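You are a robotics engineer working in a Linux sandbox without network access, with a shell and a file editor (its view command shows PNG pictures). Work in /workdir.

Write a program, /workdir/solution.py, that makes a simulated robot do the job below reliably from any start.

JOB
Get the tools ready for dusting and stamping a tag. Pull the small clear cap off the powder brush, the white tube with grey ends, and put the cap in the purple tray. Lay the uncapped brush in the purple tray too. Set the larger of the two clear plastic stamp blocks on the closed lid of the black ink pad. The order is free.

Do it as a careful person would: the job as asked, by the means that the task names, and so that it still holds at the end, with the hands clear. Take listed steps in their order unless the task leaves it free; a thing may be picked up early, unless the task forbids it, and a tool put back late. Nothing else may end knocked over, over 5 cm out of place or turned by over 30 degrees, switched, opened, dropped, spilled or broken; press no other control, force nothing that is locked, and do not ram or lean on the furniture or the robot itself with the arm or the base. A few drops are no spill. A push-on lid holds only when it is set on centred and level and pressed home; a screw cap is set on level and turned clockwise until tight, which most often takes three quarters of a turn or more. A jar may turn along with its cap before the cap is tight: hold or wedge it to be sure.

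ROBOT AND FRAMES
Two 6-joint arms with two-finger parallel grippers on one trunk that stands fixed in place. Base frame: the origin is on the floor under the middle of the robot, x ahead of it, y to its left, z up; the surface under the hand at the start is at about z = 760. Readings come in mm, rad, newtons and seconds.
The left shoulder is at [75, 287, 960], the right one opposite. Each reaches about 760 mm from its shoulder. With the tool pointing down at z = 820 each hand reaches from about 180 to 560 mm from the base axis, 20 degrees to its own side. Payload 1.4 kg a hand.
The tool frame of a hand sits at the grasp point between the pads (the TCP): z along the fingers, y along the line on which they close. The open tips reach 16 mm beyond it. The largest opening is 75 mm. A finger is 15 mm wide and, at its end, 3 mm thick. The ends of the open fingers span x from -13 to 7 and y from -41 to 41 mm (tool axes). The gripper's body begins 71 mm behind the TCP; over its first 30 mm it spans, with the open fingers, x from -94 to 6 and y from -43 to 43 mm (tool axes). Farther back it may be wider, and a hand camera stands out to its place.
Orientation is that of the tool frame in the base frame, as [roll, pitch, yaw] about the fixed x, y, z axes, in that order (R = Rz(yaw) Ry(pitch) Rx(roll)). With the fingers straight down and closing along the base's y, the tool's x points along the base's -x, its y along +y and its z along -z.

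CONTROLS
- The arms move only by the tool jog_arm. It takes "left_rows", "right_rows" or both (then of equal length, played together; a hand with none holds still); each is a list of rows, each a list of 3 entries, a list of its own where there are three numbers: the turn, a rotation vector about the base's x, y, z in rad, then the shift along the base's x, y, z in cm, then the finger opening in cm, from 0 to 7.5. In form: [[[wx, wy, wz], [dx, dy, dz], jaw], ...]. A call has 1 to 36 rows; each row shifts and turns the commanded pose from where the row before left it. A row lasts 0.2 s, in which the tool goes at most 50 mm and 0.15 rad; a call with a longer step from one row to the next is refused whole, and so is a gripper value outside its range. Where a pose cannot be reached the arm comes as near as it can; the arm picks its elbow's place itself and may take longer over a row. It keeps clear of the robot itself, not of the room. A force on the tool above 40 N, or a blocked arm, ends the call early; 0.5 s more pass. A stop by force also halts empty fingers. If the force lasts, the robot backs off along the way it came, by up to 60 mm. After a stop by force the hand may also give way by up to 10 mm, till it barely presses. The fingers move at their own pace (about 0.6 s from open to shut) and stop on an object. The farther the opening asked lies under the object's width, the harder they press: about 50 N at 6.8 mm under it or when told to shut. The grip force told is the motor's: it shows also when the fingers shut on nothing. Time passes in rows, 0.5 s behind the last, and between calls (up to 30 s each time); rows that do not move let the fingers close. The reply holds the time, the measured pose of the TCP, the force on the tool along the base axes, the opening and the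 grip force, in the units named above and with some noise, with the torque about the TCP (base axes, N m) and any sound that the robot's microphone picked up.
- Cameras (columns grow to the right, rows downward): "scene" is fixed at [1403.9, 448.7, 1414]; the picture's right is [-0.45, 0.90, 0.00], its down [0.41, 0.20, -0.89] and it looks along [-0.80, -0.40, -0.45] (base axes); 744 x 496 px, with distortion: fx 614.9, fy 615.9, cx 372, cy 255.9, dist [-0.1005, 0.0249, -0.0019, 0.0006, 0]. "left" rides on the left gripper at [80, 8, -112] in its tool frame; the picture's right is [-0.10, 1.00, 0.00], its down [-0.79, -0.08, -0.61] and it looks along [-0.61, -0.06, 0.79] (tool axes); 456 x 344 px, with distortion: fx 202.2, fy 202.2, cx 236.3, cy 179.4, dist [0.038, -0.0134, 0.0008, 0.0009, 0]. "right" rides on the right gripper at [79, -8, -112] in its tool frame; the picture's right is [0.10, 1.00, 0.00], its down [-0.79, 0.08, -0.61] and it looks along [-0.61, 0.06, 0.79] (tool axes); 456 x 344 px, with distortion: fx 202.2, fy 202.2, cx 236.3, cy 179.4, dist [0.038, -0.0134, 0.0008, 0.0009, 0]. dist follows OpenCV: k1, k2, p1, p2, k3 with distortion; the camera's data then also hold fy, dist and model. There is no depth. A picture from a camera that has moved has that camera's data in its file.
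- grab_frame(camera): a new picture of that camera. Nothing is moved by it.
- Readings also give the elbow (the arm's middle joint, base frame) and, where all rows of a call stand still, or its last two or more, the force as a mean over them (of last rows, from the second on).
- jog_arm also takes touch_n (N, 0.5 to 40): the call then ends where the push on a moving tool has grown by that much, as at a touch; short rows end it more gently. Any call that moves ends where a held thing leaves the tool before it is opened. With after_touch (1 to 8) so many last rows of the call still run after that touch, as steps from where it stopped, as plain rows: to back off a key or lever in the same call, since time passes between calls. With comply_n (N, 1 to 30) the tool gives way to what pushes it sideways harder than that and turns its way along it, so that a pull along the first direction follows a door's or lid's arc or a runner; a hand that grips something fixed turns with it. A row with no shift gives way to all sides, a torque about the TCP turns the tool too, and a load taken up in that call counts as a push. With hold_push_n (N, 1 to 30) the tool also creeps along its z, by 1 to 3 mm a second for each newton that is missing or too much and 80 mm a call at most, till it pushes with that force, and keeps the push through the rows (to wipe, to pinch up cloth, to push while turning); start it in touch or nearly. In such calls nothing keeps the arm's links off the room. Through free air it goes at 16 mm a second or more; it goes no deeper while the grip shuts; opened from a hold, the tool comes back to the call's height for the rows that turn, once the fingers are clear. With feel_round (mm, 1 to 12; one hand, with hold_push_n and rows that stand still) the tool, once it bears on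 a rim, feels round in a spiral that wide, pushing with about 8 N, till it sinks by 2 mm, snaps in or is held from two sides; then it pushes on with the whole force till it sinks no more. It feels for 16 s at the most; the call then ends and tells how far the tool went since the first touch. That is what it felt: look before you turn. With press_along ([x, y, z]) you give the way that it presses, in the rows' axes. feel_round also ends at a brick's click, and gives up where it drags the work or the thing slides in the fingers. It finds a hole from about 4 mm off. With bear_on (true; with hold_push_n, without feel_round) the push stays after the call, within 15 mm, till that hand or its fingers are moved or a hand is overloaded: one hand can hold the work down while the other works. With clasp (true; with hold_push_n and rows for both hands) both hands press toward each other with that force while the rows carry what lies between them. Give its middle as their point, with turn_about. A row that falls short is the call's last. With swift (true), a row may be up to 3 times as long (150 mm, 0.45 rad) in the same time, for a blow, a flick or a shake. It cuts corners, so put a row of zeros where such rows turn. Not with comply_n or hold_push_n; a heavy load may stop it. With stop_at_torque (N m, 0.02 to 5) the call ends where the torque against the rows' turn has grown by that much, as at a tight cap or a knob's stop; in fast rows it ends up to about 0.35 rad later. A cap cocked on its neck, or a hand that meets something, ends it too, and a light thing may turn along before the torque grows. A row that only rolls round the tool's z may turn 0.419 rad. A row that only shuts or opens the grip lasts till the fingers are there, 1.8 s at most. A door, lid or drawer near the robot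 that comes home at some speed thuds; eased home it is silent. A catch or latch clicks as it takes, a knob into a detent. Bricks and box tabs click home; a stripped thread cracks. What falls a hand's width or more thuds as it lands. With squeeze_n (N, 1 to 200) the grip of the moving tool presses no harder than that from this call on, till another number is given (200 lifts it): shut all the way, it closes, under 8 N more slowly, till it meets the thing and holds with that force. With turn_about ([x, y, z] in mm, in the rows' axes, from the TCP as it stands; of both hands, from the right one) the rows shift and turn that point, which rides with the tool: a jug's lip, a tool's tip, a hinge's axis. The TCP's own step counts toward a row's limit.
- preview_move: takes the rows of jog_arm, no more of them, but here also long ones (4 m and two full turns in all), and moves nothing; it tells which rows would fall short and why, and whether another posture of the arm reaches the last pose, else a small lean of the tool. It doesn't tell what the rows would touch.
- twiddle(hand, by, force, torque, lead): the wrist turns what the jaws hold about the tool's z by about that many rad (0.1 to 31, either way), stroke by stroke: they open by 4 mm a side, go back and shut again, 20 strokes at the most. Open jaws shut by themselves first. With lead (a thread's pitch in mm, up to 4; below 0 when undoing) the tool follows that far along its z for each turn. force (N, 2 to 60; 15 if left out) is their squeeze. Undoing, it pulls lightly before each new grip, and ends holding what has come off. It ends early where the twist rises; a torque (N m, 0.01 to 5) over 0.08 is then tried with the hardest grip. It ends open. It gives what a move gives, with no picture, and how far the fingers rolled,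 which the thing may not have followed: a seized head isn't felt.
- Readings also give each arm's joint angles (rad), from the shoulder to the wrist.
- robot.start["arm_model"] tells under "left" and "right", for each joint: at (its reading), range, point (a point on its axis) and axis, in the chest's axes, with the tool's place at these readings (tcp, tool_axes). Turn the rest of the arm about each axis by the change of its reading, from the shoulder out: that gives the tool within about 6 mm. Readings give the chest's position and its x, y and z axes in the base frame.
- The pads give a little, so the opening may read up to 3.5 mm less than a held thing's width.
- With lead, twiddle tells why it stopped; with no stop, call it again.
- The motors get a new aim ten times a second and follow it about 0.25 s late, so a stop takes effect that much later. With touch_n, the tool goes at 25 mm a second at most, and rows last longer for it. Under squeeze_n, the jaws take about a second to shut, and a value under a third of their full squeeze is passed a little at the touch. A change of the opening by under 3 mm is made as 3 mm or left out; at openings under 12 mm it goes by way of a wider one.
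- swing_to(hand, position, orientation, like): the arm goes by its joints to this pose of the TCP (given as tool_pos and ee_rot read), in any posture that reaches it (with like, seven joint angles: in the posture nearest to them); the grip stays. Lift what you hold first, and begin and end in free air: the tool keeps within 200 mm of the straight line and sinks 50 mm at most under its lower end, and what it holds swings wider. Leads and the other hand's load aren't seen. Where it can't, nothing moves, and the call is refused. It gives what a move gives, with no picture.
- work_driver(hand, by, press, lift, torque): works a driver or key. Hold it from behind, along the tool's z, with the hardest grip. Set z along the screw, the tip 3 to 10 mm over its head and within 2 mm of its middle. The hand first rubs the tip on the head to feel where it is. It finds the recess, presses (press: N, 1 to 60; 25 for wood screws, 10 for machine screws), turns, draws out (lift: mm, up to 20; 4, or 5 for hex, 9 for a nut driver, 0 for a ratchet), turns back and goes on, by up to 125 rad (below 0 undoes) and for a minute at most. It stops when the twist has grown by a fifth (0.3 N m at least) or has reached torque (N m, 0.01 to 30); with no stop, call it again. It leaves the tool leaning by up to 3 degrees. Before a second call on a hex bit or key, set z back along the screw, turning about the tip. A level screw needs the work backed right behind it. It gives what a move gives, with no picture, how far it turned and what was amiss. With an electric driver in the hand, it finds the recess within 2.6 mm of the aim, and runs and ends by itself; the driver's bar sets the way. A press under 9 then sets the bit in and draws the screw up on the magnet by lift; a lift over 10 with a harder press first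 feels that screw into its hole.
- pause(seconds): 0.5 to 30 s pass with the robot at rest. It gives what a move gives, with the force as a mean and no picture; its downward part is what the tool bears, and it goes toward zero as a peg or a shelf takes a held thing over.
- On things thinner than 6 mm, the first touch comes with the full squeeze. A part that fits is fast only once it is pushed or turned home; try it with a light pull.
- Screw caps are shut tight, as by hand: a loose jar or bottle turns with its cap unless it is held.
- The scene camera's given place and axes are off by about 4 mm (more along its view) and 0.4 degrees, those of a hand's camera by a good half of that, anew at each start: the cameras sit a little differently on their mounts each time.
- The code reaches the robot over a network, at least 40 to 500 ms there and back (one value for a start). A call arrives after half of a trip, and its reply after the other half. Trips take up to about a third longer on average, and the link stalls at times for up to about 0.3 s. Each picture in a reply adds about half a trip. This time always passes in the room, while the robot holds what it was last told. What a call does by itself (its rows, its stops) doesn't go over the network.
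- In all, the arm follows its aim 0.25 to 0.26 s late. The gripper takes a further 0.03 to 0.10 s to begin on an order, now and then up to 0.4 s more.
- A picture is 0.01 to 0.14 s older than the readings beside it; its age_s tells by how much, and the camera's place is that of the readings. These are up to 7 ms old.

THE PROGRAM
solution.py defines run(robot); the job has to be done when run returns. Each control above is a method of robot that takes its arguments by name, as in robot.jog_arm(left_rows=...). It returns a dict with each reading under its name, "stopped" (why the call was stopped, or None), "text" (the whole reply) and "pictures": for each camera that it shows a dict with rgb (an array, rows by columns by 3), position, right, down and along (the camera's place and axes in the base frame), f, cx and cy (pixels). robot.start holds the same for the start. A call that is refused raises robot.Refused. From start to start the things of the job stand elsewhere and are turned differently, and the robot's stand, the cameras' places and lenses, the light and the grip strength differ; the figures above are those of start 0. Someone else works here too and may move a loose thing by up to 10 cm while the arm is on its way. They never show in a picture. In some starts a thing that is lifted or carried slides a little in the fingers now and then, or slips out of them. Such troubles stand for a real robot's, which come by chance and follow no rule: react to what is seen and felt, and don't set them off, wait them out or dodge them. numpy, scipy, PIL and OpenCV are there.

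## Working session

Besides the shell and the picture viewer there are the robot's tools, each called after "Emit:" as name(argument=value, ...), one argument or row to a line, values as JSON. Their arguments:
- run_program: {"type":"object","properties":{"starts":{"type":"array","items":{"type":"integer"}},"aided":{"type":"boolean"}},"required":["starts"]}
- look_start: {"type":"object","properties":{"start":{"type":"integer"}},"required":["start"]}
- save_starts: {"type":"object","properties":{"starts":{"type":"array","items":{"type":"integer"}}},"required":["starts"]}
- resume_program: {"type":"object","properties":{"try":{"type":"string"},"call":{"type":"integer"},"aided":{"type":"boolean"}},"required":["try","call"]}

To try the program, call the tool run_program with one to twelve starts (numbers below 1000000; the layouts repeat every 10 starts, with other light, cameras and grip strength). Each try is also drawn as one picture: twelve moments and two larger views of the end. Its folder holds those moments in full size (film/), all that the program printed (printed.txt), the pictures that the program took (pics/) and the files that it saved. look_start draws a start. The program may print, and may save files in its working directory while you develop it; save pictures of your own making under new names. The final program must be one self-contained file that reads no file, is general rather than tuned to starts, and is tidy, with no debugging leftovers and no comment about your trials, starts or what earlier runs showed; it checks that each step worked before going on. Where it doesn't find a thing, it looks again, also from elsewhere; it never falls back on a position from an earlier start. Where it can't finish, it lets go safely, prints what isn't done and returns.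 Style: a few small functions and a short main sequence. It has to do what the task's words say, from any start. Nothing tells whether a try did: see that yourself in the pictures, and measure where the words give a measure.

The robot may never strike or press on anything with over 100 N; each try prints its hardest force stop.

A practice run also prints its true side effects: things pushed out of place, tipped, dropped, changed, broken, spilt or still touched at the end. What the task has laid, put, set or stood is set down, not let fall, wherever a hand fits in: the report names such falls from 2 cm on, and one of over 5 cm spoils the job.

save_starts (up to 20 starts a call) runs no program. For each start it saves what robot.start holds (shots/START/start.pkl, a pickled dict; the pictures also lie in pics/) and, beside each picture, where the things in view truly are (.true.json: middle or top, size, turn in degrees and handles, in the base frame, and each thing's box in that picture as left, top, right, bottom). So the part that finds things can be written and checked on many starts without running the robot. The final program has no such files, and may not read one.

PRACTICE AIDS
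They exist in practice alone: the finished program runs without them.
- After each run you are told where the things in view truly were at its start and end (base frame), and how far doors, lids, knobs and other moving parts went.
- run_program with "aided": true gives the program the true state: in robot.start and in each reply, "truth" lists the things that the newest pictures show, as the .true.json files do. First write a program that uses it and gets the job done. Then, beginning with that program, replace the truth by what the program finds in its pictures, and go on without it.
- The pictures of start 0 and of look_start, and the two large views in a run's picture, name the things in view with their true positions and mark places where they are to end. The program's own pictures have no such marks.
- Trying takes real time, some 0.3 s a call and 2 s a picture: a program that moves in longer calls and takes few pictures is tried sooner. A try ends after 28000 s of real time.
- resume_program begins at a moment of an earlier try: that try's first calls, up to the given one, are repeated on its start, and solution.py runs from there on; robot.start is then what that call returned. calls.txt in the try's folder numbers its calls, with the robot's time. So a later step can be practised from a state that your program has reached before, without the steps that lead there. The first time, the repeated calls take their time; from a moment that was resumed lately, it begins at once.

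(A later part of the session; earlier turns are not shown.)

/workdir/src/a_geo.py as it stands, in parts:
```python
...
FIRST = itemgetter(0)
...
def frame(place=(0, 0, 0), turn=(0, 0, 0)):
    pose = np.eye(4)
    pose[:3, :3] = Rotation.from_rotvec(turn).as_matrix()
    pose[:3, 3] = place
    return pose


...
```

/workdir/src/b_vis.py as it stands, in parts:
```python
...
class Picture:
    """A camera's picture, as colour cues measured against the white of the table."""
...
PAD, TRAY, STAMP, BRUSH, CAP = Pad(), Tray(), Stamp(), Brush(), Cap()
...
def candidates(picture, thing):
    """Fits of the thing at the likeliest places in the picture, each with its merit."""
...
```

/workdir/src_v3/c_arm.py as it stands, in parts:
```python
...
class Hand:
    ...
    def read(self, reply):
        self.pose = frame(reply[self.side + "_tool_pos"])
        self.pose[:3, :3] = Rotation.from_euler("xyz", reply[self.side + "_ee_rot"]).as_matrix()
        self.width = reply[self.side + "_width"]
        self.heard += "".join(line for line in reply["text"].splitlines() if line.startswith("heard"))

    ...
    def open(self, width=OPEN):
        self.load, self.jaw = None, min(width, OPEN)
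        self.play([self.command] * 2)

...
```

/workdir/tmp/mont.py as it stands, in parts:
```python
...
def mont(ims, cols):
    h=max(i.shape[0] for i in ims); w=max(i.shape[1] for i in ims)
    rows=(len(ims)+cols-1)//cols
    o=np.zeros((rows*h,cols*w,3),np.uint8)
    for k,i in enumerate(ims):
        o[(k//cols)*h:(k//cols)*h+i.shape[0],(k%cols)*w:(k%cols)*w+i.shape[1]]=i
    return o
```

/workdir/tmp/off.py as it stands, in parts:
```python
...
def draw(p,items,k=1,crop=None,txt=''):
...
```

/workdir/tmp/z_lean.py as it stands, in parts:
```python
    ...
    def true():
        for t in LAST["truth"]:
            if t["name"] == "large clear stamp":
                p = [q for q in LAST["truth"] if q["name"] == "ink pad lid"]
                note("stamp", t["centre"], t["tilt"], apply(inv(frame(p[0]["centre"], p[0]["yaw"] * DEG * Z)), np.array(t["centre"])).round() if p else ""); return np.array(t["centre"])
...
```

```bash
cd /workdir && cat src/d_job.py; cat build.sh; cat src/z_dev.py; cat tmp/z_fault.py
```

```text
# ---------------------------------------------------------------- planning

def resting(thing, pose):
    """The pose levelled and set on the table."""
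    return frame([*pose[:2, 3], TABLE + thing.height], bearing(pose[:3, 0]) * Z)


def unrolled(pose, across):
    """The same axis of a round thing, with its y as near to a direction as can be."""
    return pose @ frame(turn=np.arctan2(across @ pose[:3, 2], across @ pose[:3, 1]) * X)


def alike(thing, poses):
    """All the poses in which a thing would look and lie the same."""
    return spun(spun(poses, Z, range(0, 360, thing.period)), X, thing.rolls)


def lying(thing, place, degrees):
    """The poses of a thing at rest on a place, turned by these angles."""
    return [pose @ frame(thing.height * Z, thing.tilt * Y) for pose in spun([place], Z, degrees)]


def pinch(point, pitch, flip=0):
    """A grasp from above in a thing's frame: the point lies between the finger ends; pitch lowers the camera."""
    return frame(point, flip * DEG * Z) @ frame(turn=pitch * DEG * Y) @ DOWN @ frame((2, 0, -11))


BEYOND_REACH, CHEST_FRONT, CHEST_TOP = 100, 165, 850
HAND_CORNERS = np.array([(73, 0, -112), (-75, 42, -59), (-75, -42, -59), (-10, 42, -29), (-10, -42, -29)])
GRASPS = {STAMP: [pinch((0, 0, pitch / 10), pitch) for pitch in (0, 10, 20, 30)],
          BRUSH: [pinch((-12, 0, -4), pitch, flip) for flip in (0, 180) for pitch in range(0, 36, 7)],
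          CAP: [pinch((0, 0, pitch / 10 - 7), pitch) for pitch in (0, 15, 30)]}
LOOKOUTS = [pinch((70, 0, 130), 30), pinch((160, 0, 140), 45)]
CAP_ON_BRUSH, CAP_PULL = frame(51.6 * X, 90 * DEG * Y), pinch((0, 0, 4), 30)


def crowding(tool):
    """From 0 to 1, how near the hand comes to the robot's chest, or its camera to looking past it."""
    x, _, z = apply(tool, HAND_CORNERS).T
    gap = np.hypot(np.maximum(x - CHEST_FRONT, 0), np.maximum(z - CHEST_TOP, 0)).min()
    return max(ramp(gap, 60, 25), ramp(x[0] - CHEST_FRONT, 25, -15))


def effort(hand, tool):
    """The cost of a tool pose: strain, crowding, lean, and the turn to get there."""
    strain = max(hand.strain(tool), hand.strain(raised(tool, 70)))
    lean, turn = 4 * tool[2, 1] ** 2 + 0.5 * tool[2, 0] ** 2, norm(difference(hand.pose, tool)[1])
    barred = any(norm(shift) < 100 and norm(twist) < 12 * DEG for shift, twist in (difference(tool, pose) for pose in hand.barred))
    return 2 * strain ** 2 + 4 * crowding(tool) ** 2 + lean + 0.02 * turn + BEYOND_REACH * (barred or strain > 0.97)


def easiest(hand, poses, grasp):
    """The least effort with which a hand can have this grasp on a thing at one of the poses, and that tool pose."""
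    return min(((effort(hand, pose @ grasp), pose @ grasp) for pose in poses), key=FIRST)


def planner(bench, hand, thing, grasps, targets):
    """A function of the thing's pose: the least effort to carry it to a target, and the tool pose that picks it up."""
    onward = [easiest(hand, alike(thing, targets), grasp)[0] for grasp in grasps]

    def plan(pose):
        tools = [(twin @ grasp, later) for grasp, later in zip(grasps, onward) for twin in alike(thing, [pose])]
        return min(((effort(hand, tool) + bench.clash(thing, tool) + later, tool) for tool, later in tools), key=FIRST)
    return plan


def on_lid(pad):
    return lying(STAMP, pad @ frame(PAD.floor * Z), range(0, 45, 9))


def in_corners(tray):
    """The cap's poses in the tray; it may lean toward the robot, for reach."""
    corners = [tray @ frame((u, v, TRAY.floor + CAP.height)) for u in (-50, 50) for v in (-26, 26)]
    return [nudged(pose, turn=-lean * DEG * Y) for pose in spun(corners, Z, range(0, 180, 15)) for lean in (0, 8, 16)]


def along_tray(tray, cap):
    """The brush's poses in the tray, on the side away from the cap."""
    side = -1 if apply(inv(tray), cap[:3, 3])[1] > 0 else 1
    return lying(BRUSH, tray @ frame((0, 14 * side, TRAY.floor)), (0, 180))


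# ---------------------------------------------------------------- the bench

class Bench:
    """The two hands, and where the things were last seen."""

    def __init__(self, robot):
        self.robot = robot
        self.hands = self.left, self.right = Hand(robot, "left"), Hand(robot, "right")
        self.places, self.lost = {}, set()
        self.bare, self.chance = None, np.random.default_rng(0)

    def note(self, thing, pose):
        """Remember where a thing is, in that one of its like poses which is nearest to the last."""
        last = self.places.get(thing, pose)
        pose = max(spun([pose], Z, range(0, 360, thing.period)), key=lambda twin: twin[:3, 0] @ last[:3, 0])
        self.places[thing] = resting(thing, pose)
        self.lost.discard(thing)
        return pose

    def miss(self, thing, why):
        self.lost.add(thing)
        raise Setback(f"the {thing.name} is {why}")

    def near(self, thing, other):
        return {thing, other} <= self.places.keys() and norm(difference(self.places[thing], self.places[other])[0]) < 110

    def clash(self, thing, tool):
        """The cost of the open fingers coming down on or near the other things."""
        tips = apply(tool, np.outer([-1, 1], Y * thing.opening / 2) + 16 * Z)
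        depths = [(np.array(other.room) / 2 - abs(apply(inv(pose), tips)[:, :2])).min(axis=1)
                  for other, pose in self.places.items() if other is not thing]
        return 3 * ramp(np.array(depths), 0, 30).sum()

    def overview(self):
        return Picture(self.robot.grab_frame(camera="scene")["pictures"]["scene"])

    def survey(self):
        """Find the things, and the bare table, from afar."""
        picture = self.overview()
        bare = picture.white.copy()
        for thing in STAMP, PAD, BRUSH, TRAY:
            pose = search(picture, thing)
            if pose is not None:
                self.note(thing, pose)
                cover = [picture.project(apply(pose, rounded_box(*thing.room, 20, z))) for z in (-thing.height, thing.height)]
                cv2.fillConvexPoly(bare, cv2.convexHull(np.concatenate(cover).astype(np.int32)), 1.0)
        self.bare = picture.sample(cv2.medianBlur(bare, 5), picture.project(GRID + TABLE * Z)) > 0.5

    def clear_spot(self, but):
        """A bare place on the table that is handy for both arms."""
        bare = self.bare.copy()
        for thing in self.places.keys() - {but}:
            x, y, _ = np.moveaxis(apply(inv(self.places[thing]), GRID + TABLE * Z), -1, 0)
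            bare &= ~box(0, 0, *thing.room)(x, y)
        room = cv2.distanceTransform(bare.astype(np.uint8), cv2.DIST_L2, 5) * CELL
        reach = np.max([norm(GRID - hand.shoulder * [1, 1, 0], axis=2) for hand in self.hands], axis=0)
        merit = np.minimum(room, 110) - 0.6 * np.maximum(reach - 500, 0) - np.maximum(CHEST_FRONT + 170 - GRID[..., 0], 0)
        return frame(GRID[np.unravel_index(merit.argmax(), merit.shape)] + TABLE * Z)

    def look_at(self, hand, point):
        """Bring the hand's camera to bear on a point of the table; tells whether it could."""
        ways = spun([frame([*point[:2], TABLE])], Z, self.chance.uniform(0, 360, 24))
        cost, tool = min((easiest(hand, ways, view) for view in LOOKOUTS), key=FIRST)
        if cost < BEYOND_REACH:
            hand.travel(tool)
        return cost < BEYOND_REACH

    def views(self, hand, last):
        """Pictures of the table from one place after another: from afar, over the last place, then all around."""
        for each in self.hands:
            each.park()
        yield self.overview()
        points = [hand.shoulder + far * heading(-hand.sign * angle * DEG) for far in (380, 560) for angle in (5, 30, 55)]
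        if last is not None:
            points = sorted(points + [last[:3, 3]], key=lambda point: norm(point - last[:3, 3]))
        yield from (hand.picture() for point in points if self.look_at(hand, point))

    def locate(self, picture, thing, expected=None, slack=FROM_HAND):
        """Search a picture for a thing; by the pad, the stamp need not lie on the table."""
        if thing is STAMP and picture.slack is FROM_HAND and self.near(STAMP, PAD):
            pad = search(picture, PAD, self.places[PAD])
            pose = None if pad is None else stamp_at_pad(picture, pad)
            if pose is not None:
                return pose
            if expected is not None and (abs(apply(inv(self.places[PAD]), expected[:3, 3])[:2]) < (60, 45)).all():
                expected = None
        return search(picture, thing, expected, slack)

    def find(self, hand, thing):
        """Where the thing is. If it is lost, look for it; from afar only a new place is believed."""
        last = self.places.get(thing)
        if last is not None and thing not in self.lost:
            return last
        for picture in self.views(hand, last):
            pose = self.locate(picture, thing)
            if pose is not None and (picture.slack is FROM_HAND or last is None or norm(difference(last, pose)[0]) > 25):
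                return resting(thing, self.note(thing, pose))
        self.miss(thing, "nowhere to be seen")

    def see(self, picture, thing, expected, slack=FROM_HAND):
        """The pose of a thing that a hand's picture should show."""
        pose = self.locate(picture, thing, expected, slack)
        if pose is None:
            self.miss(thing, "not where it was")
        return self.note(thing, pose)

    def approach(self, hand, thing, choose, heights):
        """Come down over a thing, looking again at each height; choose gives the tool pose for the thing's pose."""
        pose = self.find(hand, thing)
        for _ in range(2):
            hand.travel(raised(choose(pose), heights[0]))
            pose = self.see(hand.picture(), thing, pose)
            shift, turn = difference(hand.pose, raised(choose(pose), heights[0]))
            if norm(shift) < 30 and norm(turn) < 20 * DEG:
                break
        stance = inv(pose) @ choose(pose)
        for height in heights[1:]:
            hand.move(raised(pose @ stance, height), within=2.5)
            before, pose = pose, self.see(hand.picture(), thing, pose, SEEN_BEFORE)
            if norm(difference(before, pose)[0]) > 20:
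                raise Setback(f"the {thing.name} has moved")
        if hand.strain(pose @ stance) >= 1:
            hand.refuse(pose @ stance)
        return pose, pose @ stance


# ---------------------------------------------------------------- handling

def check_grip(hand):
    """Make sure that the load is still held; for the brush, measure how it lies in the fingers now."""
    if not hand.holds():
        raise Setback(f"the {hand.load.name} has slipped away")
    if hand.load is BRUSH:
        seen = refit(hand.picture(), BRUSH, hand.pose @ hand.held, IN_HAND, 16)
        if seen.support > 0.45:
            hand.held = inv(hand.pose) @ seen.pose
        hand.held = unrolled(hand.held, Y * np.sign(hand.held[1, 1]))


def pick(bench, hand, thing, plan):
    hand.open()
    pose, tool = bench.approach(hand, thing, lambda pose: plan(pose)[1], (75, 45, 25))
    hand.jaw = thing.opening
    hand.move(nudged(tool, 22 * Z), within=1.5)
    hand.move(tool, step=8, within=2.5)
    if hand.pose[2, 3] > tool[2, 3] + 2:
        hand.ease_off()
    hand.grip(thing, pose)
    hand.held[1, 3] = 0
    hand.move(nudged(hand.pose, 45 * Z), step=12)
    check_grip(hand)


def put(bench, hand, tool, doubt):
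    """Set the load down with the tool at about this pose, and draw back."""
    hand.move(nudged(tool, 18 * Z), within=2)
    hand.touch_down(tool, doubt)
    bench.note(hand.load, hand.pose @ hand.held)
    hand.ease_off()
    hand.open(hand.width + 14)
    hand.withdraw()


def put_aside(bench, hand, later=lambda pose: 0):
    """Lay the load on bare table, turned so that the later effort is least."""
    check_grip(hand)
    thing = hand.load
    stance = lambda pose: easiest(hand, alike(thing, [pose]), inv(hand.held))
    options = lying(thing, bench.clear_spot(thing), range(0, thing.period, 15))
    tool = stance(min(options, key=lambda pose: stance(pose)[0] + later(pose)))[1]
    hand.travel(raised(tool, 50))
    put(bench, hand, tool, 12)
    hand.park()


def pick_anyhow(bench, thing):
    """Pick up a thing that lies badly, with the hand and the grasp that suit it best."""
    spots = lying(thing, bench.clear_spot(thing), range(0, thing.period, 30))
    options = [(hand, planner(bench, hand, thing, GRASPS[thing], spots)) for hand in bench.hands]
    hand, plan = min(options, key=lambda option: option[1](bench.places[thing])[0] + 10 * bool(option[0].load))
    if hand.load:
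        put_aside(bench, hand)
    pick(bench, hand, thing, plan)


def fetch(bench, hand, thing, grasps, targets):
    """Get a thing into the hand, held so that it can be brought to one of the targets."""
    if hand.load is thing:
        return check_grip(hand)
    if hand.load:
        put_aside(bench, hand)
    plan = planner(bench, hand, thing, grasps, targets)
    other = bench.left if hand is bench.right else bench.right
    if other.load is not thing:
        other.park()
        if plan(bench.find(hand, thing))[0] >= BEYOND_REACH:
            pick_anyhow(bench, thing)
    for holder in bench.hands:
        if holder.load is thing:
            put_aside(bench, holder, lambda pose: plan(pose)[0])
    pick(bench, hand, thing, plan)


def lies_well(bench, hand, thing, ground):
    """Whether the hand, from where it is, sees the thing well placed on or in its ground."""
    picture = hand.picture()
    base, pose = [bench.see(picture, each, bench.places[each]) for each in (ground, thing)]
    return (abs(apply(inv(base) @ pose, np.outer(thing.ends, X))) < ground.bounds).all()


def place(bench, hand, thing, ground, berths, heights):
    """Set a thing on or in its ground, at the handiest berth, unless it has come to lie there; check by sight."""
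    if thing in bench.lost:
        point = bench.find(hand, thing)[:3, 3]
        if bench.near(thing, ground) and bench.look_at(hand, point) and lies_well(bench, hand, thing, ground):
            return
    fetch(bench, hand, thing, GRASPS[thing], berths(bench.find(hand, ground)))
    choose = lambda pose: easiest(hand, alike(thing, berths(pose)), inv(hand.held))[1]
    put(bench, hand, bench.approach(hand, ground, choose, heights)[1], 9)
    if not lies_well(bench, hand, thing, ground):
        bench.miss(thing, f"not well placed on the {ground.name}")


def at_cap(brush, back=0):
    """The tool pose that pinches the cap on the brush, or one some way back from it."""
    return brush @ CAP_ON_BRUSH @ CAP_PULL @ frame(-back * Z)


def offer_brush(bench):
    """Hold the brush out to the left hand, cap up, over bare table; gives its pose."""
    left, right = bench.hands
    spot = bench.clear_spot(BRUSH) @ frame(90 * Z)
    poses = spun(spun([nudged(spot, far * X) for far in (0, 30, -30)], Z, range(80, 150, 5)), Y, [-45])
    fetch(bench, right, BRUSH, GRASPS[BRUSH][:1], poses)
    brush = min(poses, key=lambda pose: effort(right, pose @ inv(right.held)) + norm(pose[:3, 3] - spot[:3, 3]) / 100
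                + effort(left, at_cap(pose)) + effort(left, at_cap(pose, 80)) + 0.2 * left.joints(at_cap(pose))[0][4] ** 2)
    right.move(nudged(right.pose, 20 * Z))
    right.travel(brush @ inv(right.held))
    check_grip(right)
    return right.pose @ right.held


def pull_cap(hand, brush):
    """Close in on the offered brush by sight, pinch its cap, and pull along the axis."""
    across = brush[:3, 1]
    for spread, back in (50, 40), (16, 15), (10, 0), (6, 0):
        seen = refit(hand.picture(), OfferedBrush(), brush, IN_AIR, spread)
        if seen.support < 0.55:
            raise Setback(f"the {hand.side} hand does not see the brush")
        brush = unrolled(seen.pose, across)
        hand.move(at_cap(brush, back), within=1.5)
    hand.grip(CAP, brush @ CAP_ON_BRUSH)
    hand.held = inv(CAP_PULL)
    hand.play([nudged(hand.command, far * brush[:3, 0]) for far in np.r_[3:25:3, 28:53:6]])
    check_grip(hand)


def regroup(bench):
    """Note what has left the fingers, and get the hands clear of the work."""
    for hand in bench.hands:
        if hand.load and not hand.holds():
            bench.note(hand.load, hand.pose @ hand.held)
            bench.lost.add(hand.load)
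            hand.open(hand.width + 14)
        hand.withdraw()
        if not hand.load:
            hand.park()


# ---------------------------------------------------------------- the steps

def set_stamp(bench):
    place(bench, bench.right, STAMP, PAD, on_lid, (30, 20))


def uncap(bench):
    """The cap is off if it has popped, or if both hands have kept their hold through the pull."""
    brush, (left, right) = offer_brush(bench), bench.hands
    left.travel(nudged(at_cap(brush, 75), bench.chance.uniform(-8, 8, 3)))
    left.heard, width = "", right.width
    try:
        pull_cap(left, brush)
        if not right.holds() or abs(right.width - width) > 2:
            raise Setback("the brush has slipped")
    except Setback:
        if "pop" not in left.heard:
            left.open()
            left.move(left.pose @ frame(-50 * Z))
            raise


def stow_cap(bench):
    place(bench, bench.left, CAP, TRAY, in_corners, (55, 35))


def stow_brush(bench):
    cap = bench.places.get(CAP, frame())
    place(bench, bench.left, BRUSH, TRAY, lambda tray: along_tray(tray, cap), (60, 38))


def free_hands(bench):
    for hand in bench.hands:
        if hand.load:
            put_aside(bench, hand)


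def attempt(step, bench, aim, tries=6):
    """Take a step until it works; tells whether it did."""
    for _ in range(tries):
        try:
            regroup(bench)
            step(bench)
            return True
        except (Setback, bench.robot.Refused) as setback:
            print(f"Setback while trying to {aim}: {setback}")
    print(f"NOT DONE: {aim}")
    return False


def run(robot):
    bench = Bench(robot)
    attempt(Bench.survey, bench, "look over the table")
    attempt(set_stamp, bench, "set the large stamp on the ink pad")
    if attempt(uncap, bench, "pull the cap off the brush"):
        attempt(stow_cap, bench, "put the cap in the tray")
        attempt(stow_brush, bench, "lay the brush in the tray")
    else:
        print("NOT DONE: put the cap and the brush in the tray")
    attempt(free_hands, bench, "let go and stand clear")
#!/bin/sh
cd /workdir; cat src/a_geo.py src/b_vis.py src/c_arm.py src/d_job.py > solution.py
[ "$1" = final ] || cat src/z_dev.py >> solution.py
python -m py_compile solution.py


# ---- dev logging
import pickle, time, traceback
_lw, _sap = lies_well, stamp_at_pad
def lies_well(bench, hand, thing, ground):
    r = _lw(bench, hand, thing, ground); note("LIES", thing.name, r, apply(inv(bench.places[ground]) @ bench.places[thing], np.outer(thing.ends, X)).round().tolist()); return r
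def stamp_at_pad(picture, pad):
    r = _sap(picture, pad); sup = [f[3] for f in picture.entry["fits"] if f[2] is r] or [0]
    picture.entry["result"].append(("Stamp", pad, r, sup[0])); note("atpad", None if r is None else apply(inv(pad), r[:3, 3]).round(), "%.2f" % sup[0]); return r
LOG, NOTES = [], []
_init, _fit, _run, _search, _refit = Picture.__init__, fit, run, search, refit
def where(): return "/".join(f.name for f in traceback.extract_stack()[:-2] if f.name not in ("picture", "<module>", "run", "_run_code", "<lambda>", "attempt", "_run_module_as_main", "run_path", "_run_module_code", "play", "follow", "call"))
def note(*a): NOTES.append(f"[{LAST.get('n', 0)} t{LAST.get('clock', 0):.0f} p{len(LOG) - 1}] " + " ".join(map(str, a)))
def _pinit(self, data, *a):
    _init(self, data, *a); self.entry = dict(data=data, fits=[], result=[], tag=where(), truth=LAST.get("truth"), cam=LAST.get("cam"), hands=dict(POSES), call=LAST.get("n")); LOG.append(self.entry)
Picture.__init__ = _pinit
LAST, POSES = {}, {}
def fit(picture, thing, guess, *a, **k):
    s = _fit(picture, thing, guess, *a, **k); picture.entry["fits"].append((type(thing).__name__, guess, s.pose, s.support)); return s
def search(picture, thing, expected=None, slack=FROM_HAND):
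    r = _search(picture, thing, expected, slack)
    sup = [f[3] for f in picture.entry["fits"] if f[2] is r]
    picture.entry["result"].append((type(thing).__name__, expected, r, sup[0] if sup else 0))
    note("search", picture.entry["cam"], thing.name, None if r is None else r[:3, 3].round(0), "%.2f" % (sup[0] if sup else 0), "" if r is None or expected is None else difference(expected, r)[0].round(1))
    return r
def refit(picture, thing, guess, slack, spread):
    s = _refit(picture, thing, guess, slack, spread)
    if slack in (IN_HAND, IN_AIR):
        picture.entry["result"].append((type(thing).__name__, guess, s.pose, s.support))
        note("refit", picture.entry["cam"], thing.name, "%.2f" % s.support, difference(guess, s.pose)[0].round(1), "%.0f deg" % np.degrees(np.arccos(min(1, guess[:3, 0] @ s.pose[:3, 0]))))
    return s
_td, _grip, _sb = Hand.touch_down, Hand.grip, Setback.__init__
def _td2(self, goal, doubt):
    LAST["zs"] = []; _td(self, goal, doubt); note("touch", self.side, [(round(z[self.side][0] - goal[2, 3], 1), z[self.side][1]) for z in LAST.pop("zs")], "lag %.1f strain %.2f" % (self.pose[2, 3] - self.command[2, 3], self.strain(self.pose)), difference(goal, self.pose)[0].round(1))
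def _grip2(self, thing, pose):
    note("pregrip", self.side, "lag", difference(self.command, self.pose)[0].round(1), "strain %.2f" % self.strain(self.pose), "pitch/roll", np.degrees(np.arcsin(self.pose[2, :2])).round(), "in tool", (inv(self.pose) @ pose)[:3, 3].round(1))
    try: _grip(self, thing, pose)
    finally: note("grip", self.side, thing.name, self.width)
def _sb2(self, *a): _sb(self, *a); note("SETBACK", *a, where())
Hand.touch_down, Hand.grip, Setback.__init__ = _td2, _grip2, _sb2
class Spy:
    def __init__(self, robot): self.r = robot; self.Refused = robot.Refused; self.start = robot.start
    def __getattr__(self, name):
        def call(**k):
            r = getattr(self.r, name)(**k)
            LAST["n"] = LAST.get("n", 0) + 1
            if "clock" in r: LAST["clock"] = r["clock"]
            if name == "grab_frame": LAST.update(truth=r.get("truth"), cam=k["camera"])
            for h in ("left", "right"):
                if h + "_tool_pos" in r: POSES[h] = (r[h + "_tool_pos"], r[h + "_ee_rot"], r[h + "_width"])
            if "zs" in LAST: LAST["zs"].append({h: (r[h + "_tool_pos"][2], r[h + "_contact_force"][2]) for h in POSES})
            if r["stopped"]: note("STOP", name, r["stopped"][:200], where(), POSES)
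            if "out of reach" in r["text"]: note("STOP short", [l for l in r["text"].split("\n") if "out of reach" in l], where())
            extra = [l for l in r["text"].split("\n") if "heard" in l or "sound" in l]
            if extra: note("SOUND", extra)
            return r
        return call
def run(robot):
    np.set_printoptions(precision=2, suppress=True, linewidth=160, legacy="1.25")
    try: _run(Spy(robot))
    finally:
        pickle.dump(LOG, open("log.pkl", "wb")); open("notes.txt", "w").write("\n".join(NOTES) + "\n")

_play, FAULT = Hand.play, {}
def _play2(self, poses, **options):
    if not FAULT:
        rng = np.random.default_rng(int(abs(self.robot.start["left_tool_pos"][0] * 10 + self.robot.start["right_tool_pos"][1] * 1000)) + SEED)
        for key, lo, hi, p in (("large stamp", "right"), 4, 14, .6), (("brush", "right"), 4, 45, .5), (("cap", "left"), 13, 40, .8), (("brush", "left"), 4, 24, .6):
            FAULT[key] = int(rng.integers(lo, hi)) if rng.random() < p else 10 ** 6
        note("FAULTS", FAULT)
    key = (self.load.name if self.load else None, self.side)
    if key in FAULT and not options:
        if FAULT[key] <= len(poses):
            _play(self, poses[:max(FAULT[key], 1)]); FAULT[key] = 10 ** 6
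            for jaw in min(self.width / 10 + 2, 7.5), 0:
                self.read(self.robot.jog_arm(**{self.side + "_rows": [[[0, 0, 0], [0, 0, 0], jaw]] * 4}))
            note("INJECT", key, self.pose[:3, 3].round(), where())
            self.command = self.pose
            raise Setback("injected slip")
        FAULT[key] -= len(poses)
    _play(self, poses, **options)
Hand.play = _play2
SEED = 0
```

```bash
cd /workdir && cat tmp/bench.py; cat tmp/off.py; cat tmp/sumr.py; cat tmp/ed.py; ls runs | tail -30; ls shots | wc -l
```

```text
"""python tmp/bench.py THING [every] : global search against the truth"""
exec(open('/workdir/tmp/off.py').read())
import glob,json,time
from multiprocessing import Pool
TH=globals()[sys.argv[1]]; EV=int(sys.argv[2]) if len(sys.argv)>2 else 3
NAME={STAMP:'large clear stamp',BRUSH:'anti-static powder brush',PAD:'ink pad lid',TRAY:'powder tray',CAP:'brush cap'}[TH]
D=[]
for d in sorted(glob.glob('/workdir/runs/0*_start*')):
    r=d.split('/')[-1]
    if r<'016' or not os.path.exists(d+'/log.pkl'): continue
    last=None
    for i,e in enumerate(log(r)):
        if e['truth'] is None: continue
        t=[t for t in e['truth'] if t['name']==NAME]; last=t[0] if t else last
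        if any(s in e['tag'] for s in('check_grip','pull_cap')) or last is None: continue
        if e['cam']!='scene' and (e['hands'][e['cam']][2]<70 and 'lies' not in e['tag'] and not e['tag'].endswith('deliver')) : continue
        z=last['centre'][2]
        if TH is CAP:
            b=[q for q in e['truth'] if 'powder brush' in q['name']]
            if not t or z>790 or (b and norm(np.subtract(last['centre'],b[0]['centre']))<60 and last['tilt']>20 and z<776): last=dict(last,centre=[0,0,0]); t=[]
        ok=bool(t) and z<(769 if TH is STAMP else 790)
        if e['cam']=='scene' or (i+len(r)+sum(map(ord,r)))%EV==0 or (TH is CAP and ok): D.append((f'{r[1:3]}_{r[9:]}.{i}',e['data'],e['cam'],np.array(last['centre']),ok))
if TH is not CAP:
  for s in range(40):
    st=pickle.load(open(f'/workdir/shots/{s}/start.pkl','rb')); J=json.load(open(glob.glob(f'/workdir/shots/{s}/pics/*scene*.true.json')[0])); J=J if isinstance(J,list) else J['things']
    t=[t for t in J if t['name']==NAME]
    if t: D.append((f's{s}',st['pictures']['scene'],'scene',np.array(t[0].get('centre',t[0].get('top'))),True))
def one(k):
    n,data,cam,c,ok=D[k]; p=Picture(data,*((480,FROM_HAND) if cam!='scene' else ()))
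    t0=time.time(); found=candidates(p,TH); u=p.project(c); dt=time.time()-t0
    good=lambda q: norm(p.project(q[:3,3])-u)<(28 if cam!='scene' else 20)
    vis=ok and (cam=='scene' or (norm(c-p.eye)<380 and 50<u[0]<406 and 40<u[1]<150))
    return vis,max([(m,q) for m,q in found if good(q)] or [(0,frame(c))],key=FIRST),max([(m,q) for m,q in found if norm(p.project(q[:3,3])-u)>45] or [(0,frame(c))],key=FIRST),dt
if __name__=='__main__':
    with Pool(2) as P: R_=P.map(one,range(len(D)))
    ims=[]
    for kind in 'scene','hand':
        S=[(d,r) for d,r in zip(D,R_) if (d[2]=='scene')==(kind=='scene')]
        pos=[r[1][0] for d,r in S if r[0]]; neg=[r[2][0] for d,r in S]
        print(kind,'pos',len(pos),np.percentile(pos,[0,5,10,25,50]),'miss',sum(x<=TH.proof for x in pos),'| neg',len(neg),np.percentile(neg,[50,90,98,100]),'false',sum(x>TH.proof for x in neg),'t %.1f'%np.mean([r[3] for d,r in S]))
        for d,r in S:
            for bad,(m,q),col in (r[0] and r[1][0]<=TH.proof,r[1],(0,0,255)),(r[2][0]>TH.proof-.05,r[2],(255,0,0)):
                if bad: ims.append(draw(Picture(d[1]),[(TH,q)],1,150)); cv2.putText(ims[-1],f'{d[0]} {m:.2f}',(2,12),0,0.45,col,1)
    if ims: cv2.imwrite('/workdir/tmp/m0.png',mont(ims[:40],10))
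import sys, pickle, os; sys.path.insert(0,'/workdir/tmp')
exec(open('/workdir/src/a_geo.py').read()+open('/workdir/src/b_vis.py').read()+open('/workdir/src/c_arm.py').read()+open('/workdir/src/d_job.py').read())
np.set_printoptions(precision=2, suppress=True, linewidth=160)
class R: start=pickle.load(open('/workdir/shots/0/start.pkl','rb'))
left,right=Hand(R,'left'),Hand(R,'right')
from mont import mont
def draw(p,items,k=1,crop=None,txt=''):
    im=cv2.cvtColor(p.data['rgb'],cv2.COLOR_RGB2BGR)
    if crop is None: x0=y0=0
    else:
        x0,y0=[int(max(0,min(c-crop/2,m-crop))) for c,m in zip(p.project(items[0][1][:3,3]),im.shape[1::-1])]; im=im[y0:y0+crop,x0:x0+crop]
    im=cv2.resize(im,None,fx=k,fy=k,interpolation=cv2.INTER_CUBIC)
    for (th,pose),col in zip(items,[(0,0,255),(0,200,0),(255,0,0),(0,200,255)]):
        pts=np.concatenate([e_.points for e_ in th.edges(apply(inv(pose),p.eye))])
        for u in p.project(apply(pose,pts)): cv2.circle(im,(int(round((u[0]-x0+.5)*k-.5)),int(round((u[1]-y0+.5)*k-.5))),int(k>2),col,-1)
    cv2.putText(im,txt,(3,12),0,0.45,(0,0,255),1)
    return im
def log(run): return pickle.load(open(f'/workdir/runs/{run}/log.pkl','rb'))
"""python tmp/sumr.py NNN : the notable lines of each run's notes"""
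import sys,glob,re
for d in sorted(glob.glob(f'/workdir/runs/{sys.argv[1]}_start*'),key=lambda d:int(d.split('start')[-1])):
    N=open(d+'/notes.txt').read().splitlines(); print('==',d.split('/')[-1],N[-1].split(']')[0])
    for l in N:
        l=re.sub(r'(set_stamp|stow_cap|stow_brush)/place',r'\1',l).replace('/approach/see/miss','/see')
        m=re.search(r'(search|refit) \w+ .* (\d\.\d\d) ?(\[.*\])?',l)
        big=m and m.group(3) and max(abs(float(x)) for x in m.group(3).strip('[]').split())>(38 if 'refit left' in l else 28 if 'search' in l else 8)
        if 'STOP' in l: print('  ',re.sub(r'; the commanded pose.*? one','',l)[:130], re.findall(r"\(\[([^\]]*)\], \[[^\]]*\], ([\d.]+)",l))
        elif ('SETBACK' in l and 'stopped' not in l and 'injected' not in l) or 'INJECT' in l or ('LIES' in l and 'False' in l) or big or (m and float(m.group(2))<(.35 if 'tray' in l else float(sys.argv[2] if len(sys.argv)>2 else .45))): print('  ',l[:150])
    print('   grips',' '.join(l.split()[-1] for l in N if ' grip ' in l),'| touch',' '.join(re.findall(r'-?[\d.]+',l)[-1] for l in N if ' touch ' in l),'| lies',*[l.split('True')[1].replace('.0','') for l in N if 'LIES' in l and 'True' in l])
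class Ed:
    def __init__(s,f): s.f='/workdir/src/'+f; s.t=open(s.f).read()
    def sub(s,old,new):
        assert s.t.count(old)==1,(s.t.count(old),old)
        s.t=s.t.replace(old,new); s.save()
    def cut(s,a,b,new):
        i=s.t.index(a); j=s.t.index(b,i); s.t=s.t[:i]+new+s.t[j:]; s.save()
    def save(s): open(s.f,'w').write(s.t)
G,V,A,J=map(Ed,('a_geo.py','b_vis.py','c_arm.py','d_job.py'))
016_start17
016_start18
017_start7
018_start12
018_start13
018_start17
018_start2
018_start24
019_start1
019_start12
019_start17
019_start7
020_start20
020_start21
020_start23
020_start25
020_start26
020_start29
021_start30
021_start33
021_start34
021_start36
021_start38
021_start39
022_start40
022_start41
022_start42
022_start43
022_start44
022_start45
40
```

```bash
cd /workdir && cat > tmp/surv.py <<'EOF'
"""python tmp/surv.py THINGS : survey search in saved starts against the truth"""
exec(open('/workdir/tmp/off.py').read())
import glob,json,time
from multiprocessing import Pool
NAME={STAMP:'large clear stamp',BRUSH:'anti-static powder brush',PAD:'ink pad lid',TRAY:'powder tray'}
THS=[globals()[a] for a in sys.argv[1:]]
S=sorted(int(d.split('/')[-1]) for d in glob.glob('/workdir/shots/*'))
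def one(s):
    st=pickle.load(open(f'/workdir/shots/{s}/start.pkl','rb')); J=json.load(open(glob.glob(f'/workdir/shots/{s}/pics/*scene*.true.json')[0])); J=J if isinstance(J,list) else J['things']
    p=Picture(st['pictures']['scene']); out=[]
    for th in THS:
        t=[t for t in J if t['name']==NAME[th]]
        if not t: out.append(None); continue
        c=np.array(t[0]['centre'] if 'centre' in t[0] else t[0]['top']); f=candidates(p,th)
        good=lambda q: norm(q[:2,3]-c[:2])<40
        out.append((max([(m,q) for m,q in f if good(q)] or [(0,frame(c))],key=FIRST),max([(m,q) for m,q in f if not good(q)] or [(0,frame(c))],key=FIRST),c))
    return out
if __name__=='__main__':
    with Pool(2) as P: R_=P.map(one,S)
    ims=[]
    for i,th in enumerate(THS):
        rs=[(s,r[i]) for s,r in zip(S,R_) if r[i] is not None]
        print(th.name,len(rs),'pos',np.percentile([r[0][0] for s,r in rs],[0,5,10,25,50]),'neg',np.percentile([r[1][0] for s,r in rs],[50,90,98,100]),'err',np.percentile([norm(r[0][1][:2,3]-r[2][:2]) for s,r in rs],[50,90,100]))
        for s,r in rs:
            if r[0][0]<th.proof+.05 or r[1][0]>r[0][0]-.1:
                print('  ',s,'%.2f %.2f'%(r[0][0],r[1][0]),r[1][1][:2,3].round())
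                st=pickle.load(open(f'/workdir/shots/{s}/start.pkl','rb'))
                ims.append(draw(Picture(st['pictures']['scene']),[(th,r[0][1])],3,90,f'{s} {r[0][0]:.2f}'))
    if ims: cv2.imwrite('/workdir/tmp/m0.png',mont(ims[:24],6))
EOF
OMP_NUM_THREADS=1 python tmp/surv.py TRAY PAD STAMP BRUSH
```

```text
tray 40 pos [0.44 0.49 0.55 0.61 0.65] neg [0.   0.   0.34 0.43] err [ 9.76 18.94 32.06]
ink pad 40 pos [0.   0.69 0.74 0.79 0.86] neg [0.   0.27 0.31 0.31] err [11.32 19.01 21.03]
   23 0.00 0.19 [815. 274.]
large stamp 40 pos [0.7  0.78 0.79 0.84 0.87] neg [0.27 0.35 0.42 0.42] err [11.42 20.76 25.84]
brush 40 pos [0.   0.5  0.57 0.6  0.7 ] neg [0.3  0.43 0.46 0.47] err [12.48 21.35 29.49]
   13 0.55 0.42 [ 514. -127.]
   18 0.50 0.22 [488.  -8.]
   24 0.50 0.29 [465. -55.]
   34 0.00 0.39 [753. -19.]
```

View /workdir/tmp/m0.png

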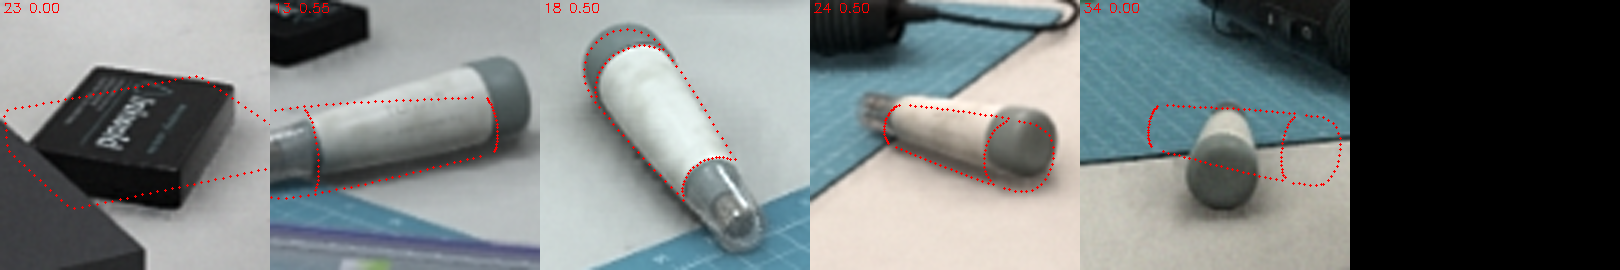

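```bash
cd /workdir && rm -rf src_v4 && cp -r src src_v4 && ./build.sh && cat tmp/z_fault.py >> solution.py && python -m py_compile solution.py
```

```text
(no output)
```

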